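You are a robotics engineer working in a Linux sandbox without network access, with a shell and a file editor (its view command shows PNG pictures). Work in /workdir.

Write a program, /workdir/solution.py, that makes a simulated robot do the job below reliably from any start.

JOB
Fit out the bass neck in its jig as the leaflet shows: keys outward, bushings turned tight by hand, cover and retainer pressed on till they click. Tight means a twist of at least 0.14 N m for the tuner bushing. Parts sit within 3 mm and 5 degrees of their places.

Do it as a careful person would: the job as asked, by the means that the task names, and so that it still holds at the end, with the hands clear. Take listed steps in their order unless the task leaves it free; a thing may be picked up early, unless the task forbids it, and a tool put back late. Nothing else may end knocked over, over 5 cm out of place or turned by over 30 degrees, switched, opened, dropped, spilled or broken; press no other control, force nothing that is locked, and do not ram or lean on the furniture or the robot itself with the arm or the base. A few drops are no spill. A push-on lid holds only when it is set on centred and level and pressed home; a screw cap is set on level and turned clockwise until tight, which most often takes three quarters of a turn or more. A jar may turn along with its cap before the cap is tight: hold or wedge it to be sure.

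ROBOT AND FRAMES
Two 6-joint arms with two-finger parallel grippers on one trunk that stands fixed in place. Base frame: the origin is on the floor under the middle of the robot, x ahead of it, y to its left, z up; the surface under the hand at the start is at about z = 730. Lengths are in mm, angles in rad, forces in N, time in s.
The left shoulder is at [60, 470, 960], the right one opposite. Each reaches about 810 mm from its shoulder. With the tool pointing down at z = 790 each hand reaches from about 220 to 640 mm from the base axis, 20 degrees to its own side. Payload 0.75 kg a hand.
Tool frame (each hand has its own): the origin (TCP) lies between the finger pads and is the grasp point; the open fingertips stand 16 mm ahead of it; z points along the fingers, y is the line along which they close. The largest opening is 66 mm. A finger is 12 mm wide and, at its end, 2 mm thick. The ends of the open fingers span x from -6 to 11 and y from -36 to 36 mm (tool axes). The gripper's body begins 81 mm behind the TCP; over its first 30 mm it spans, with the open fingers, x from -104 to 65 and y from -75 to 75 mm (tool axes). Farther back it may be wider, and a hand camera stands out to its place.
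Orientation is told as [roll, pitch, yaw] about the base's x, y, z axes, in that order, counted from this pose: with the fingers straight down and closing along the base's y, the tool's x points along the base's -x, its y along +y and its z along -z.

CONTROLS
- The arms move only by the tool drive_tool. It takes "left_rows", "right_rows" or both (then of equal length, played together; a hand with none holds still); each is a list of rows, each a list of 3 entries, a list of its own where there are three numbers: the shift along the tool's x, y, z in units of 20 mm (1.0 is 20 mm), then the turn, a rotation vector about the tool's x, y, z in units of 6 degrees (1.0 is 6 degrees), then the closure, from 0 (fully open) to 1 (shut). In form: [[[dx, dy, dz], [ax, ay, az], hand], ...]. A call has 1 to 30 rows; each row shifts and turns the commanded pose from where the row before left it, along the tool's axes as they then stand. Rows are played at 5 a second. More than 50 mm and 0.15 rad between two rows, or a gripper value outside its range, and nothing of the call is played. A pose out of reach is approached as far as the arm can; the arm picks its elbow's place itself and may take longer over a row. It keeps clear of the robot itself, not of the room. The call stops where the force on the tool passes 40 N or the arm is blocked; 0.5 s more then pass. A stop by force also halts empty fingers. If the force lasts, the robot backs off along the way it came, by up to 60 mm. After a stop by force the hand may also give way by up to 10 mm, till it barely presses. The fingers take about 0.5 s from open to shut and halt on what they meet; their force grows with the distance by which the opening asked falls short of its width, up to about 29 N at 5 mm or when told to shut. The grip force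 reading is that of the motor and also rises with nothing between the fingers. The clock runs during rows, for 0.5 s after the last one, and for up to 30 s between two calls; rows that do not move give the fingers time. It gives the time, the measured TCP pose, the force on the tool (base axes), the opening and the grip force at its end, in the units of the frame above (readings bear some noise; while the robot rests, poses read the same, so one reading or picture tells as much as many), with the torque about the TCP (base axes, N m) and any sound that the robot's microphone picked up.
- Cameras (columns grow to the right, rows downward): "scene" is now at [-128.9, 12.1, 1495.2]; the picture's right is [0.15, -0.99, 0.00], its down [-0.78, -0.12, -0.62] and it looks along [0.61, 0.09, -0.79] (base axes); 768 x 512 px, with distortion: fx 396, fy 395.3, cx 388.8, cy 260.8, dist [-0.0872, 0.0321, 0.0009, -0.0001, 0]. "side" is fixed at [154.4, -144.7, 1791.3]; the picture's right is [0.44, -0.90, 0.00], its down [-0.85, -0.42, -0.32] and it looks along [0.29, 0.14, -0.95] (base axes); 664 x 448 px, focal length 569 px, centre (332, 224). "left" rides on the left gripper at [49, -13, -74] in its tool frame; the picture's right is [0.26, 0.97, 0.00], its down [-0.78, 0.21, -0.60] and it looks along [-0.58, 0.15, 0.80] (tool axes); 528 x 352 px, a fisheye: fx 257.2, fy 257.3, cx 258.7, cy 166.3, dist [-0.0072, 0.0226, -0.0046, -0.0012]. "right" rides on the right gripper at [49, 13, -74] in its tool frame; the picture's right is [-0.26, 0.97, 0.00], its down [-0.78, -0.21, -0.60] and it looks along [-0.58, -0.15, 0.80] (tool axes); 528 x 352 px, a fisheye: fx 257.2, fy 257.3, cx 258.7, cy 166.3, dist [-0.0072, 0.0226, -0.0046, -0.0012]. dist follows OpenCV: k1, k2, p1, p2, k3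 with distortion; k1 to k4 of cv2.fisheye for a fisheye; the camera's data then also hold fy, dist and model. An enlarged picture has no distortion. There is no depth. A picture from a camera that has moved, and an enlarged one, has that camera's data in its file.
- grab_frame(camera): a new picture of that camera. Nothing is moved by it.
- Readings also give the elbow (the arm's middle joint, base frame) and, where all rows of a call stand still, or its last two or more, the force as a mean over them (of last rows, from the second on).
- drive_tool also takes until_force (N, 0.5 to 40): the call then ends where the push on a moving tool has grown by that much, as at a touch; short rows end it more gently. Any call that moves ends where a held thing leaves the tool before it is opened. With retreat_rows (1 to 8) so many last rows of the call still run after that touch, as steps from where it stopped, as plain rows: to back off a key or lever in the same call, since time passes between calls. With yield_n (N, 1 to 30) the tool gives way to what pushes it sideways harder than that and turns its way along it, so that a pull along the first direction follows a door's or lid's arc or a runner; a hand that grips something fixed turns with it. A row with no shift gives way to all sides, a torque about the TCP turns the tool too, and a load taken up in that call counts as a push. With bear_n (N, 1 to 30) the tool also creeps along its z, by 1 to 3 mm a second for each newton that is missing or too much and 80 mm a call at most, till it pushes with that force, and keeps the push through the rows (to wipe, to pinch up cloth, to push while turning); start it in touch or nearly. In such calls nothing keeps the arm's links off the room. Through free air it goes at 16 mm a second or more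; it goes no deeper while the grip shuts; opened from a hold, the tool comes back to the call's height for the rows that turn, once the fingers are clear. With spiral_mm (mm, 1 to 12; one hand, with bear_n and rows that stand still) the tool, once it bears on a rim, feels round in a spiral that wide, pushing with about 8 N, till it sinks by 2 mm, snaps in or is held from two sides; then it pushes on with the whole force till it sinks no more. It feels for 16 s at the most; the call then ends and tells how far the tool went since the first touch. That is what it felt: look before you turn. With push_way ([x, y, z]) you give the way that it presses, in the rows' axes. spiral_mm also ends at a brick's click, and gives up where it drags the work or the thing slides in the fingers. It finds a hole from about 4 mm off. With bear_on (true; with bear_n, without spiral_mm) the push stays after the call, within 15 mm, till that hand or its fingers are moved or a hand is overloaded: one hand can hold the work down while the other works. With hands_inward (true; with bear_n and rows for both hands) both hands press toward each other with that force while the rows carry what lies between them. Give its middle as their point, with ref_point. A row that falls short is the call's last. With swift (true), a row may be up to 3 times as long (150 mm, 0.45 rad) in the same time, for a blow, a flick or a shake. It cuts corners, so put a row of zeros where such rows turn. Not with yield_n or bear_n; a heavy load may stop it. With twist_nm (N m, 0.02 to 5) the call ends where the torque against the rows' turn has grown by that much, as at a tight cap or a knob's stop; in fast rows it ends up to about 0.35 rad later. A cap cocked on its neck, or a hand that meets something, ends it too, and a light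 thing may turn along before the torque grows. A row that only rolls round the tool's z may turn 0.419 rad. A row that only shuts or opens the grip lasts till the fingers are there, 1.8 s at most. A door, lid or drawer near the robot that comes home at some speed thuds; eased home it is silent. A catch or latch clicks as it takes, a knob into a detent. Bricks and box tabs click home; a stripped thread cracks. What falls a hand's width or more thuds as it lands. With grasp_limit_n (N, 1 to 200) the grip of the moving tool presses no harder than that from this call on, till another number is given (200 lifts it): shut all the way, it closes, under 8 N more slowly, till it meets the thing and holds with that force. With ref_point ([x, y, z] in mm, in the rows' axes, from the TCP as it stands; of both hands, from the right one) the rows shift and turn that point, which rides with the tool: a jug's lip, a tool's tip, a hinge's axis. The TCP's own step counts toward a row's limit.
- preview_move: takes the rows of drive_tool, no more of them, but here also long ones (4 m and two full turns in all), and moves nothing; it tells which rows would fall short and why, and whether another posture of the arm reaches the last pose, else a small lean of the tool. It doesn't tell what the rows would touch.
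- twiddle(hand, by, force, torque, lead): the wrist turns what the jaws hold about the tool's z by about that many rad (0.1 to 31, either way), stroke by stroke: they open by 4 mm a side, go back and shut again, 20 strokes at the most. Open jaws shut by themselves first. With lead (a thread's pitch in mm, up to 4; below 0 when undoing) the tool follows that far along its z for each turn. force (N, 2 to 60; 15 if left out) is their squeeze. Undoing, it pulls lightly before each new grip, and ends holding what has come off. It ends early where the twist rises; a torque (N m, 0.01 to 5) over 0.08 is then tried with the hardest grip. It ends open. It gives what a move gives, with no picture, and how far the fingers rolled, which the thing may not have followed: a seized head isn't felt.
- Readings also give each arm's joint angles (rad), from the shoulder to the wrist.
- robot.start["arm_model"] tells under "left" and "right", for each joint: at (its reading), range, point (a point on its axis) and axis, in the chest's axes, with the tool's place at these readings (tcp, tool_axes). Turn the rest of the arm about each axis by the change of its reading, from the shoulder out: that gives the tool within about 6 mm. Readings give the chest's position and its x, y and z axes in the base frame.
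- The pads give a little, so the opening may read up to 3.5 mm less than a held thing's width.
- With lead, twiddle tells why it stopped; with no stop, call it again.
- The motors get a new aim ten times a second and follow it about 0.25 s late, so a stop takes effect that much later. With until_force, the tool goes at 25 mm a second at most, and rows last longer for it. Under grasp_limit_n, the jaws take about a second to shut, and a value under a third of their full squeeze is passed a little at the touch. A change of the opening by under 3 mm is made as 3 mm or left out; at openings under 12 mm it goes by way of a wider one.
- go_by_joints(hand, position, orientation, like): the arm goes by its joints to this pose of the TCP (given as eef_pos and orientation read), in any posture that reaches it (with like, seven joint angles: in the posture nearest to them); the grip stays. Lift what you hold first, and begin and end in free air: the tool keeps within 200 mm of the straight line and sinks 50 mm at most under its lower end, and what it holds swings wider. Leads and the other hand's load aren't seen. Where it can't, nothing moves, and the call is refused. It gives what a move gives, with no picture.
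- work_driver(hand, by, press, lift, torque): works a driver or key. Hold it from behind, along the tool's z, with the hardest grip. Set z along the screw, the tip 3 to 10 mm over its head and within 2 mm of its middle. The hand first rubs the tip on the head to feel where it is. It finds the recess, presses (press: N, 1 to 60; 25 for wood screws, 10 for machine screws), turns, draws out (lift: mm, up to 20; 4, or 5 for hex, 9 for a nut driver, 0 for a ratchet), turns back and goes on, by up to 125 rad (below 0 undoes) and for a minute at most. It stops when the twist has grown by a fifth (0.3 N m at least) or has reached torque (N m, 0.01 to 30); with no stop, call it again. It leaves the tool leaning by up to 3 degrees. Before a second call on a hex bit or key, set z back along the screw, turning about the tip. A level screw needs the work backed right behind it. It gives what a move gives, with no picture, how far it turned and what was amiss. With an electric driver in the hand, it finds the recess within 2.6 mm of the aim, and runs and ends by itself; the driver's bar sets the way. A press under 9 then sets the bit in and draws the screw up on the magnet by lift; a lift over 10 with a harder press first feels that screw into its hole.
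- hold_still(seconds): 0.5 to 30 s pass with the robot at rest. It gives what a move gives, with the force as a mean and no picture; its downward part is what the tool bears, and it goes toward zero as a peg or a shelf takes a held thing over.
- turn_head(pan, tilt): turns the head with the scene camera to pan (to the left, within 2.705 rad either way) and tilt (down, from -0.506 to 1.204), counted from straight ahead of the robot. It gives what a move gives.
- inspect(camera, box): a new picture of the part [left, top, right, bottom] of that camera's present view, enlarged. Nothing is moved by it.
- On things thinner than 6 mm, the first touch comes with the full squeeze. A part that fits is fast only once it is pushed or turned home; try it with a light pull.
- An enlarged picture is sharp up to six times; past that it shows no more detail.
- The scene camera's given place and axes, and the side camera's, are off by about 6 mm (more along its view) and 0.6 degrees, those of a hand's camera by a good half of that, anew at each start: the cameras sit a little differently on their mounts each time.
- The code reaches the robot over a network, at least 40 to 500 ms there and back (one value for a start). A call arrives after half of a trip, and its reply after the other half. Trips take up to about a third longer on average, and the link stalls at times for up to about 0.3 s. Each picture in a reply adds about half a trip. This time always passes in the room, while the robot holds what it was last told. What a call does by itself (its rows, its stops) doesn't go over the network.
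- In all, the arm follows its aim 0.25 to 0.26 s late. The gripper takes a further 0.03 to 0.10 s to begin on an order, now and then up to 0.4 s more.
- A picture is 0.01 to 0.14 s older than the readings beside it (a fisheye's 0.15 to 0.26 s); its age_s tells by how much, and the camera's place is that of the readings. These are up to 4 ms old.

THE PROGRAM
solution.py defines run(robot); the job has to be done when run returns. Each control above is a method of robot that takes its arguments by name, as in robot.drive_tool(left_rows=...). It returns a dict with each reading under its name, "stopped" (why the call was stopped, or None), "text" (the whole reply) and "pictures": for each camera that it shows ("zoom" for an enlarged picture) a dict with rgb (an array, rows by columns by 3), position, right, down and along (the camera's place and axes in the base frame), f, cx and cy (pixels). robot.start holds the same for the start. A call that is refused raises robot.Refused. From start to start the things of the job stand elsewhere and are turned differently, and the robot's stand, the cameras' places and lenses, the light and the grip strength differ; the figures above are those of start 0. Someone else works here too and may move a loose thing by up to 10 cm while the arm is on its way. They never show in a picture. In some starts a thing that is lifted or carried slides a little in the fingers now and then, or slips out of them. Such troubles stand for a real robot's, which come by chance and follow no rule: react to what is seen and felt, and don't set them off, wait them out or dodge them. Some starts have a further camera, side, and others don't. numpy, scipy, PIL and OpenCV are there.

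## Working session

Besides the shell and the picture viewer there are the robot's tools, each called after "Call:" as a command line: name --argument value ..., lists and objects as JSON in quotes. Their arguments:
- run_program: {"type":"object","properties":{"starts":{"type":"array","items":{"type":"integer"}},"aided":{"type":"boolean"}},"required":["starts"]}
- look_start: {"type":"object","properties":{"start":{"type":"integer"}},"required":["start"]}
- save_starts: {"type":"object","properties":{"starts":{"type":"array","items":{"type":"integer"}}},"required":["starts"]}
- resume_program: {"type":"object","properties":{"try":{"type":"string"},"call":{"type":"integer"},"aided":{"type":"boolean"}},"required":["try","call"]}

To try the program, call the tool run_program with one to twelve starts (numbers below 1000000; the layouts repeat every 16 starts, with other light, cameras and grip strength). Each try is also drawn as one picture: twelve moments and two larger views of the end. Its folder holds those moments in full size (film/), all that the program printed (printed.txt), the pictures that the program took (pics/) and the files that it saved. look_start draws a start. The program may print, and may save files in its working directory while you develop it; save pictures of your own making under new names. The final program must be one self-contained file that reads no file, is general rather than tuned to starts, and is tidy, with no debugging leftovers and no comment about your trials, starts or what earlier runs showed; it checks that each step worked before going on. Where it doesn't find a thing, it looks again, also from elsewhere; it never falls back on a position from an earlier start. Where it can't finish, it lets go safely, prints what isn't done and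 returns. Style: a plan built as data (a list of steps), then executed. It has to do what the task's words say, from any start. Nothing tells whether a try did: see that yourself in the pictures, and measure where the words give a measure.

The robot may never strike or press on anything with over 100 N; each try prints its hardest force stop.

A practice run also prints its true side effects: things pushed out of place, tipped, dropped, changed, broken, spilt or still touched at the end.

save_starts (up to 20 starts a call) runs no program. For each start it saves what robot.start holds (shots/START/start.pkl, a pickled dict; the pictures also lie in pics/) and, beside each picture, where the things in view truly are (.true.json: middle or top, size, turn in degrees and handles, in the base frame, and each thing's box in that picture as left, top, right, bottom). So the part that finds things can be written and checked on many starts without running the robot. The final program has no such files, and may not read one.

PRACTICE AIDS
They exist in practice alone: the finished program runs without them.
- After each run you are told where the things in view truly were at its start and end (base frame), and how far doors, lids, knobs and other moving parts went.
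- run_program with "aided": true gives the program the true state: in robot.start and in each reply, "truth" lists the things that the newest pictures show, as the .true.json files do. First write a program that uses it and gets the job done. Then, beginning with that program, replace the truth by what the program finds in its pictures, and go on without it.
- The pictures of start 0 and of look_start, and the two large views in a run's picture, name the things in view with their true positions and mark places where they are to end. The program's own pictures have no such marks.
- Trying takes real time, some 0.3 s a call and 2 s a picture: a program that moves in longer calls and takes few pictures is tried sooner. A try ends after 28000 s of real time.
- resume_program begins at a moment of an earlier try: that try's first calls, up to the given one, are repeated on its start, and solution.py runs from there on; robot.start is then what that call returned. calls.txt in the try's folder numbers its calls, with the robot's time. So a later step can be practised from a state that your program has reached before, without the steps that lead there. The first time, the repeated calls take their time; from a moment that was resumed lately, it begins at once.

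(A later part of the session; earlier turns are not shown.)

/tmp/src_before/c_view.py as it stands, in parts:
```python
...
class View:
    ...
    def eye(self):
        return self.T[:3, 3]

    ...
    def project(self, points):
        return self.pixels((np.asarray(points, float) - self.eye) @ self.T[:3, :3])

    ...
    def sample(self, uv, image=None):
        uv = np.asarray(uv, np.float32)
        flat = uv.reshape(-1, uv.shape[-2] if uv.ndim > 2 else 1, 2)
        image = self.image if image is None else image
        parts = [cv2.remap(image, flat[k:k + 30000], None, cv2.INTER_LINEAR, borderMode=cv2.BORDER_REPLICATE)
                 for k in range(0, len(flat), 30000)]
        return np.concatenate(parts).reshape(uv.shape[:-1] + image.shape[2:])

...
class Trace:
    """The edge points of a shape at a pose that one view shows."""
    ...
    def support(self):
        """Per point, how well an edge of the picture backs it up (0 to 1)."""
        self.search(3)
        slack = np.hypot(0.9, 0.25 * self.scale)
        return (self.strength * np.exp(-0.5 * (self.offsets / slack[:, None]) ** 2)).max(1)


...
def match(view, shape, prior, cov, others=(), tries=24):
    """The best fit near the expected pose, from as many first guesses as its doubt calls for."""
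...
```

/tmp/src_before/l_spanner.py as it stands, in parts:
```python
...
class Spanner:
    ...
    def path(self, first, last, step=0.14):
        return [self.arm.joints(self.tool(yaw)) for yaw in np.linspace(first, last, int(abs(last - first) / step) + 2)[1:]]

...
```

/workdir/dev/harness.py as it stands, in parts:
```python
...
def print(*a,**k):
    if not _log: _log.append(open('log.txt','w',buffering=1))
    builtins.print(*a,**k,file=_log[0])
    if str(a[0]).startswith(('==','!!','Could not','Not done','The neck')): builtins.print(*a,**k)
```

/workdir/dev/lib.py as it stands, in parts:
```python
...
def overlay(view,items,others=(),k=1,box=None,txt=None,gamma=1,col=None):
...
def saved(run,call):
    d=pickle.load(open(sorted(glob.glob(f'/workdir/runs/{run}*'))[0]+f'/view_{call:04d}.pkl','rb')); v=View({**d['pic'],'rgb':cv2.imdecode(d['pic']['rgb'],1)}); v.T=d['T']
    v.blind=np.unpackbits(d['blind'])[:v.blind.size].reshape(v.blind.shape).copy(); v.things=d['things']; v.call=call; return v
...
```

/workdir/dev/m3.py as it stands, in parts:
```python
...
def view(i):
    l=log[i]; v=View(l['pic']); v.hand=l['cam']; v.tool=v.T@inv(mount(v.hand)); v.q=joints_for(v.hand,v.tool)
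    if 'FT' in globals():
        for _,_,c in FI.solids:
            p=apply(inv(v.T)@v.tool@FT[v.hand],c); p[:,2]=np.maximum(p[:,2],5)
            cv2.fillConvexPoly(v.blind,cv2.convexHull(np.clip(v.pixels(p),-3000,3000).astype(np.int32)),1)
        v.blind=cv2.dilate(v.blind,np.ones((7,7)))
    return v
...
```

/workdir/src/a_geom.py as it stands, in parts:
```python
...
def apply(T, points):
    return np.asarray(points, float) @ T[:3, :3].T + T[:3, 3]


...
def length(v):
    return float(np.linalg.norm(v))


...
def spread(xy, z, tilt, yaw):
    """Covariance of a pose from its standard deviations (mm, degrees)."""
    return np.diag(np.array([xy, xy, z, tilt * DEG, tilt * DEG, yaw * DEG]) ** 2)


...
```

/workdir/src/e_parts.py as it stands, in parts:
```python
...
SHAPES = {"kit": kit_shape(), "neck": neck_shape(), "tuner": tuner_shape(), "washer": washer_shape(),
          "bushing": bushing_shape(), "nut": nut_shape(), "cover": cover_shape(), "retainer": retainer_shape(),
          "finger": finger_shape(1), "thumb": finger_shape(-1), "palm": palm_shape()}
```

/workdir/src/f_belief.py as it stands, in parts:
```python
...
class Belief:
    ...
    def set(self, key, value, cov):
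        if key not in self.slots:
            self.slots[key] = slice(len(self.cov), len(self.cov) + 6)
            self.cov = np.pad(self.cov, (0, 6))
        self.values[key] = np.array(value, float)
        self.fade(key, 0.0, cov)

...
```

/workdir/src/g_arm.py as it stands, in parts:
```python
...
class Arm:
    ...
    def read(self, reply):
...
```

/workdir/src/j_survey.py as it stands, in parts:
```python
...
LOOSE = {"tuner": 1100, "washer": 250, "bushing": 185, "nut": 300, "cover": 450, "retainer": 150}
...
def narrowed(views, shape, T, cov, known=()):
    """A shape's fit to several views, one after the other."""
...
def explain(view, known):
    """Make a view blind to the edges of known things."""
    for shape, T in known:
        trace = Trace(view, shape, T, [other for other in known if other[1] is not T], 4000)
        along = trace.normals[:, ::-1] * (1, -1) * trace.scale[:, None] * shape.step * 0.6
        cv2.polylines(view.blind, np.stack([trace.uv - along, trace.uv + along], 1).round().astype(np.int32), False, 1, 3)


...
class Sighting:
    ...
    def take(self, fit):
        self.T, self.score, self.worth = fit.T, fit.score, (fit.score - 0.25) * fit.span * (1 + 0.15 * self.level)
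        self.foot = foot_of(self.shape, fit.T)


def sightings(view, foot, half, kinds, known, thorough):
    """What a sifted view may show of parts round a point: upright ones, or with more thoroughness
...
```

```bash
cd /workdir; for s in 6 8 12 15; do dev/lg 051_start$s 63 141 'settle|look|move|####' | cut -c1-165; echo; done; dev/ov 051_start13 64,66,69,72,79,83 3 400
```

```text
[66] examine cover [-57. -425. -1.] -> [] ['cover:0.39/390!'] calls 4 cpu 5.8
[94] t=142.1 survey cpu 40 neck [-0.06 -0.02 0.00 | 0.0 0.0 -0.0]
tuner 219*@(345,152,-0) 209*@(245,109,0) 195*@(245,47,-0) 195*@(245,233,0) 170*@(317,314,-0)
washer 150*@(72,62,8) 146*@(72,6,8) 141*@(72,118,8) 125*@(72,174,8) 119*@(72,230,8)
bushing 180*@(64,-392,-0) 178*@(219,-355,-0) 153*@(152,-392,-0) 121*@(114,-487,-1) 118*@(175,-496,-10)
nut 142*@(238,-289,-0)
cover 117*@(-57,-425,-0)
retainer 68*@(35,-428,-0)
[98] examine cover [-57. -425. -0.] -> [('cover', ([-58. , -422.4, -0.8]), 'up', ([0.28, -0.04, 0.96]), 130)] ['cover:0.46/394 d[-0.27 -0.12 0.18 | -0.4 0.5 1.9]'] c
[98] t=190.2 plan cover right final=True from [-58. -422. -1.] to [146. -162. 36.] tilt -42 -25 st [323, 563] w=30.8 d=2.7 poor=False cpu 0.0
[104] push [0.83 1.01 0.2] F [2.9 -0.8 -2.6] w 51.1 Mz -0.01
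[105] grip 0 -> 29.6 32.5
== final grip cover call 110 in hand off [1.49 0.80 -2.85 | 0.7 -9.1 -3.1]
== done 110 224.6

[64] examine bushing [68. -521. 0.] -> [('bushing', ([73.9, -524.3, 7.6]), 'up', ([-0., -0., -1.]), 142)] ['bushing:0.71/351'] calls 2 cpu 0.6
[64] t=125.6 plan bushing right final=False from [74. -524. 8.] to [144. -108. 23.] tilt -40 50 st [461, 568] w=18.9 d=2.0 poor=False cpu 1.4
[71] push [-0.44 0.55 0.63] F [-1.8 -0.4 0.3] w 39.0 Mz -0.02
[72] grip 0 -> 18.2 33.1
[78] grip 27 -> 27.2 0.1
[85] examine bushing [146. -101. 12.] -> [('bushing', ([139.7, -108.1, 21.6]), 'up', ([-0. , 1. , -0.01]), 167)] ['bushing:0.62/239'] calls 6 cpu 9.6
[85] t=174.7 plan bushing left final=True from [140. -108. 22.] to [169. -200. 34.] tilt -40 50 st [518, 525] w=21.5 d=3.5 poor=False cpu 1.5
[91] push [0.7 -0.03 1.8] F [0.8 0.5 -0.5] w 41.9 Mz 0.00
[92] grip 0 -> 20.8 33.1
== final grip bushing call 96 in hand off [-1.09 0.04 0.67 | 0.1 -1.1 0.0]
[99] grip 33 -> 32.6 0.0
[104] examine cover [-31. -466. -0.] -> [('cover', ([-30.2, -464.7, 0.]), 'up', ([0.01, -0.01, 1.]), 91)] ['cover:0.75/396'] calls 4 cpu 1.6
[104] t=233.9 plan cover right final=True from [-30. -465. 0.] to [146. -162. 36.] tilt -45 -45 st [265, 574] w=30.8 d=2.7 poor=False cpu 0.8
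[111] push [-0.59 -0.31 0.23] F [-2.2 0.6 0.8] w 50.9 Mz -0.03
[112] grip 0 -> 29.8 33.3
== final grip cover call 117 in hand off [0.63 0.47 -1.98 | -0.2 5.0 -0.4]
== done 117 270.3

[66] examine cover [13. -500. -10.] -> [('cover', ([13.1, -498.9, -7.9]), 'up', ([0.02, 0.22, 0.98]), 0)] ['cover:0.76/333'] calls 4 cpu 5.9
[66] t=133.2 plan cover right final=True from [13. -499. -8.] to [146. -162. 36.] tilt -38 -35 st [277, 541] w=30.8 d=2.7 poor=False cpu 0.0
[74] push [-2.19 -1.74 -0.06] F [-6.6 -2.1 8.5] w 50.8 Mz -0.02
[78] push [-4.37 -1.29 -0.78] F [-10.1 -1.9 11.2] w 50.8 Mz 0.00
[82] push [-5.5 -1.98 -1.93] F [-11.8 -1.6 15.] w 50.8 Mz -0.02
[86] push [-3.65 -0.71 -2.23] F [-1.7 -0.1 1.8] w 51.0 Mz 0.04
[87] grip 0 -> 29.8 30.0
== final grip cover call 92 in hand off [1.23 0.09 0.07 | 0.2 2.1 0.1]
== done 92 197.0

[66] examine cover [-53. -501. -11.] -> [('cover', ([-51.7, -498.6, -5.6]), 'up', ([-0.32, -0.07, 0.94]), -148)] ['cover:0.52/328 d[0.23 1.11 0.06 | 1.8 -1.0 3.0]'] 
[66] t=126.7 plan cover right final=True from [-52. -499. -6.] to [146. -162. 36.] tilt -17 -35 st [305, 567] w=30.8 d=2.7 poor=False cpu 0.0
[72] push [-1.05 -0.32 -1.15] F [-0.3 0.9 -1.2] w 51.0 Mz 0.05
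[76] push [0.53 0.48 -0.25] F [1.3 0.4 -0.4] w 51.0 Mz -0.03
[77] grip 0 -> 29.6 32.5
== final grip cover call 81 in hand off [1.19 0.88 0.15 | -0.2 -0.4 -0.0]
== done 81 162.6

[64, 66, 69, 72, 79, 83]
```

View /tmp/a.png

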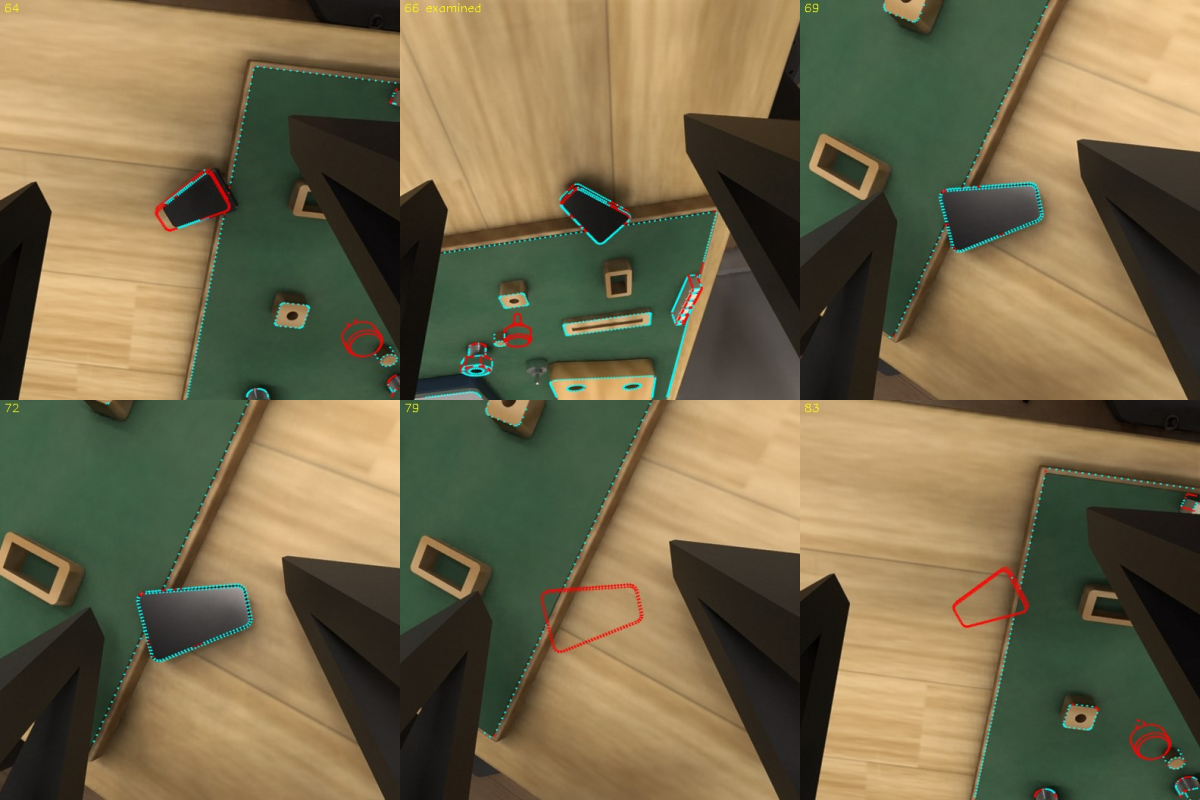

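```bash
cd /workdir; cat > /tmp/v.py <<'E'
exec(open('/workdir/dev/lib.py').read())
ims=[]
for run,c,p in (('051_start6',64,(-57,-425,5)),('051_start6',66,(-57,-425,5)),('051_start6',96,(-57,-425,5)),('051_start6',98,(-57,-425,5)),('051_start11',83,(147,-60,20)),('051_start11',85,(147,-60,20)),('051_start13',85,(-26,-518,-7)),('051_start13',207,(148,-498,-4)),('051_start13',209,(-8,-125,22)),('051_start14',101,(88,-156,3)),('051_start11',117,(-89,285,-8)),('051_start15',66,(-52,-499,0))):
    v=saved(run,c); u=v.project(p).astype(int); x0,y0=np.clip(u-85,0,528-170)
    near=[(SHAPES[t[0]],t[1]) for t in v.things if t[0] in LOOSE and length(t[1][:3,3]-p)<25 and t[2]]
    ims.append(overlay(v,near,box=(x0,y0,x0+170,y0+170),k=2,txt=f'{run} {c}'))
cv2.imwrite('/tmp/a.png',np.vstack([np.hstack(ims[k:k+4]) for k in (0,4,8)]))
E
python /tmp/v.py
```

```text
(no output)
```

View /tmp/a.png

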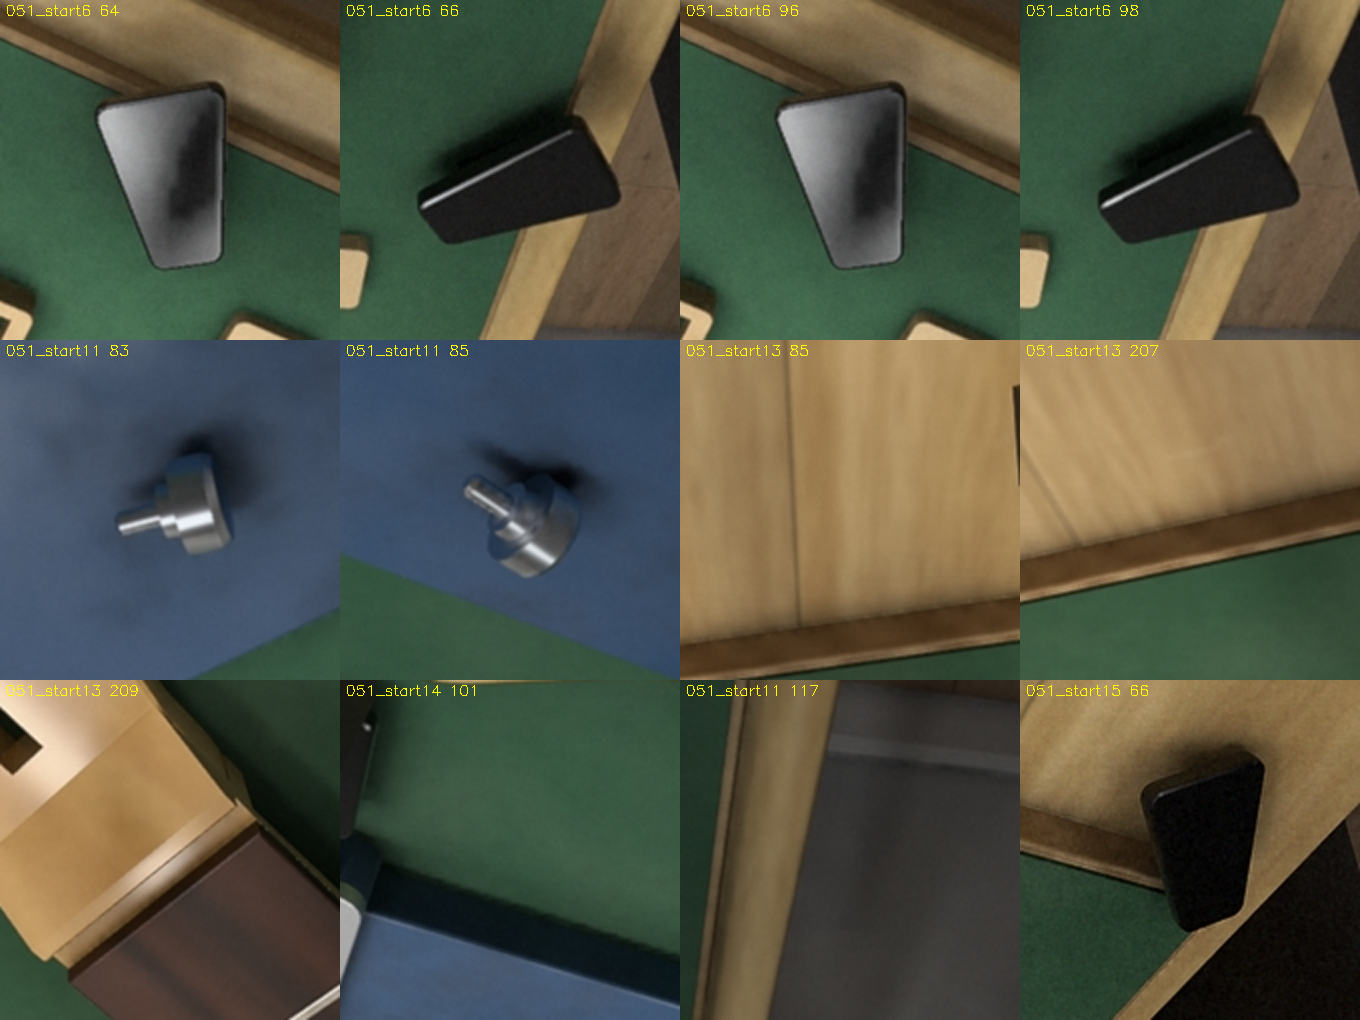

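```bash
cd /workdir; cat > /tmp/w.py <<'E'
exec(open('/workdir/dev/lib.py').read())
import scipy.linalg as sl
def weakest(view,shape,T,others):
    t=Trace(view,shape,T,others)
    if t.span.sum()<60: return None
    s=t.support(); N=t.normals.T@(t.normals*t.span[:,None]); M=t.normals.T@(t.normals*(t.span*s)[:,None])
    col=np.median(view.sample(view.project(apply(T,shape.middle+.5*(shape.corners-shape.middle)))),0)
    return s@t.span/t.span.sum(), sl.eigh(M,N+1e-6*np.eye(2))[0][0], col
res=collections.defaultdict(list)
for run in sorted(glob.glob('/workdir/runs/05[01]_*')+glob.glob('/workdir/runs/045_start1')):
    r=os.path.basename(run); L=open(run+'/log.txt').read()
    for m in re.finditer(r"\[(\d+)\] examine \w+ \[.*?\] -> \[\('(\w+)', array\(\[(.*?)\]\), 'up', array\(\[(.*?)\]\), (-?\d+)",L):
        c,k=int(m[1]),m[2]; p=np.array(eval(m[3])); 
        later=sorted(int(f[-8:-4]) for f in glob.glob(run+'/view_*.pkl') if int(f[-8:-4])>c)
        if not later or not os.path.exists(run+f'/view_{c:04d}.pkl'): continue
        Ts=[t[1] for t in saved(r,later[0]).things if t[0]==k and length(t[1][:3,3]-p)<4]
        if not Ts: continue
        v=saved(r,c); oth=[(SHAPES[t[0]],t[1]) for t in v.things if t[0] in('kit','neck')]
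        T=match(v,SHAPES[k],Ts[0],spread(.7,.7,1,1),oth).T; w=weakest(v,SHAPES[k],T,oth)
        if w: res[k].append((round(w[1],2),round(w[0],2),r[4:],c,p.round().astype(int).tolist(),w[2].round().astype(int).tolist()))
for k,l in res.items():
    l.sort(); print(k,len(l))
    seen=set()
    for x in l[:{'nut':40,'cover':6}.get(k,3)]:
        key=(x[2],x[4][0]//10,x[4][1]//10)
        if key not in seen: print('   ',*x)
        seen.add(key)
E
python /tmp/w.py; cat > /tmp/w2.py <<'E'
exec(open('/workdir/dev/lib.py').read())
ims=[]
for run,cs,foot in (('051_start6',(64,66),(-57,-425,-1)),('051_start15',(64,66),(-53,-501,-11)),('051_start13',(64,66),(-4,-504,-10))):
    vs=[saved(run,c) for c in cs]; known=[(SHAPES[k],T) for k,T,sure,f in vs[0].things if sure or k not in LOOSE]
    for v in vs: explain(v,known)
    seen=sorted([o for v in vs for o in sightings(v,np.array(foot,float),(25,25),['cover'],known,2)],key=lambda o:-o.worth)[:12]
    for o in seen:
        a=(o.T[:3,3].round(1),o.T[2,:3].round(2),round(o.score,2),o.level); o.take(narrowed(vs,o.shape,o.T,o.cov,known))
        if o in seen[:5]: print(run,*a,'->',o.T[:3,3].round(1),o.T[2,:3].round(2),round(o.score,2),round(o.worth))
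    o=max(seen,key=lambda o:o.worth); print('best',o.T[:3,3].round(1),o.T[2,:3].round(2),round(o.score,2))
    for v in vs:
        u=v.project(apply(o.T,o.shape.middle)).astype(int); x0,y0=np.clip(u-80,0,528-160); ims.append(overlay(v,[(o.shape,o.T)],box=(x0,y0,x0+160,y0+160),k=2.5,gamma=.6))
cv2.imwrite('/tmp/a.png',np.hstack([np.vstack(ims[k:k+2]) for k in (0,2,4)]))
E
python /tmp/w2.py
```

```text
tuner 44
    0.53 0.58 start11 355 [255, 305, -2] [49, 54, 51]
washer 38
    0.57 0.6 start11 343 [72, 62, 8] [99, 82, 68]
bushing 51
    0.51 0.59 start7 74 [179, -547, -4] [165, 145, 127]
    0.61 0.66 start8 96 [73, -519, 8] [155, 141, 132]
    0.62 0.66 start8 72 [74, -524, 8] [93, 73, 48]
nut 13
    -0.0 0.93 start13 183 [-58, -393, -6] [160, 148, 127]
    0.01 0.56 start13 195 [209, -498, -3] [79, 56, 31]
    0.02 0.6 start13 207 [148, -498, -3] [83, 59, 32]
    0.08 0.42 start13 199 [-83, -483, 3] [81, 64, 48]
    0.4 0.7 start11 117 [-89, 285, -8] [53, 52, 50]
    0.51 0.75 start7 91 [201, -393, 0] [225, 208, 186]
    0.54 0.76 start0 106 [19, -443, 0] [180, 167, 144]
    0.63 0.82 start1 835 [8, -411, 0] [230, 217, 192]
    0.69 0.72 start11 539 [-58, -432, 1] [154, 149, 130]
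cover 27
    0.41 0.47 start6 98 [-58, -422, -1] [28, 28, 27]
    0.43 0.5 start15 66 [-52, -499, -6] [6, 6, 6]
    0.46 0.74 start13 209 [-8, -125, 18] [116, 90, 60]
    0.51 0.56 start13 66 [-6, -498, -8] [27, 25, 23]
    0.51 0.78 start0 64 [0, -498, -8] [26, 24, 21]
    0.55 0.61 start7 136 [25, -495, -3] [44, 41, 40]
retainer 6
    0.44 0.61 start0 211 [55, -482, 0] [150, 123, 83]
    0.51 0.63 start7 149 [42, -448, 0] [147, 139, 140]
    0.58 0.67 start1 894 [16, -469, 0] [197, 189, 188]
051_start6 [ -55.6 -423.4   -3.2] [ 0.09 -0.07  0.99] 0.78 False -> [ -55.2 -423.5   -3.5] [ 0.05 -0.07  1.  ] 0.54 185
051_start6 [ -55.5 -423.5   -3.2] [ 0.07 -0.06  1.  ] 0.77 False -> [ -55.2 -423.6   -3.4] [ 0.03 -0.07  1.  ] 0.54 189
051_start6 [ -55.4 -423.5   -3.1] [ 0.06 -0.07  1.  ] 0.76 False -> [ -55.2 -423.6   -3.5] [ 0.04 -0.07  1.  ] 0.54 186
051_start6 [ -57.2 -424.3    0. ] [-0. -0.  1.] 0.76 False -> [ -55.3 -423.9   -3. ] [ 0.02 -0.06  1.  ] 0.54 190
051_start6 [ -55.7 -423.5   -2.8] [ 0.08 -0.06  0.99] 0.76 False -> [ -55.1 -423.6   -3.4] [ 0.04 -0.08  1.  ] 0.54 188
best [ -55.2 -423.5   -3.5] [ 0.04 -0.07  1.  ] 0.57
051_start15 [ -52.2 -501.7   -6.7] [-0.18  0.12  0.98] 0.72 False -> [ -52.2 -500.2   -5.7] [-0.23 -0.05  0.97] 0.59 242
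051_start15 [ -53.2 -499.    -4.3] [-0.28 -0.26  0.92] 0.74 False -> [ -54.3 -499.4   -1.8] [-0.26 -0.3   0.92] 0.53 206
051_start15 [ -54.1 -501.4    6.6] [ 0.13  0.01 -0.99] 0.71 False -> [ -54.2 -501.4   10.7] [-0.02  0.03 -1.  ] 0.49 169
051_start15 [ -51.2 -500.    -6.2] [-0.35 -0.    0.93] 0.77 False -> [ -52.1 -500.    -5.6] [-0.26 -0.06  0.97] 0.59 223
051_start15 [ -52.5 -498.3   -3.3] [-0.38 -0.31  0.87] 0.7 False -> [ -54.  -499.2   -2.4] [-0.27 -0.3   0.91] 0.54 212
best [ -52.2 -500.2   -5.7] [-0.23 -0.05  0.97] 0.59
051_start13 [  -6.1 -498.8   -7.9] [0.18 0.17 0.97] 0.78 False -> [  -5.8 -498.6   -7.9] [0.22 0.17 0.96] 0.66 295
051_start13 [  -6.3 -498.7   -7.6] [0.19 0.19 0.96] 0.77 False -> [  -6.  -498.7   -8. ] [0.2  0.18 0.96] 0.67 301
051_start13 [  -6.5 -498.8   -7.7] [0.16 0.22 0.96] 0.76 False -> [  -5.4 -498.4   -7.6] [0.29 0.17 0.94] 0.59 218
051_start13 [  -7.4 -499.2   -6. ] [0.13 0.2  0.97] 0.72 False -> [  -5.7 -498.5   -7.8] [0.25 0.17 0.95] 0.63 240
051_start13 [  -6.1 -498.6   -6.6] [0.27 0.18 0.95] 0.72 False -> [  -5.8 -498.6   -7.9] [0.23 0.17 0.96] 0.66 289
best [  -6.  -498.7   -8. ] [0.2  0.18 0.96] 0.67
```

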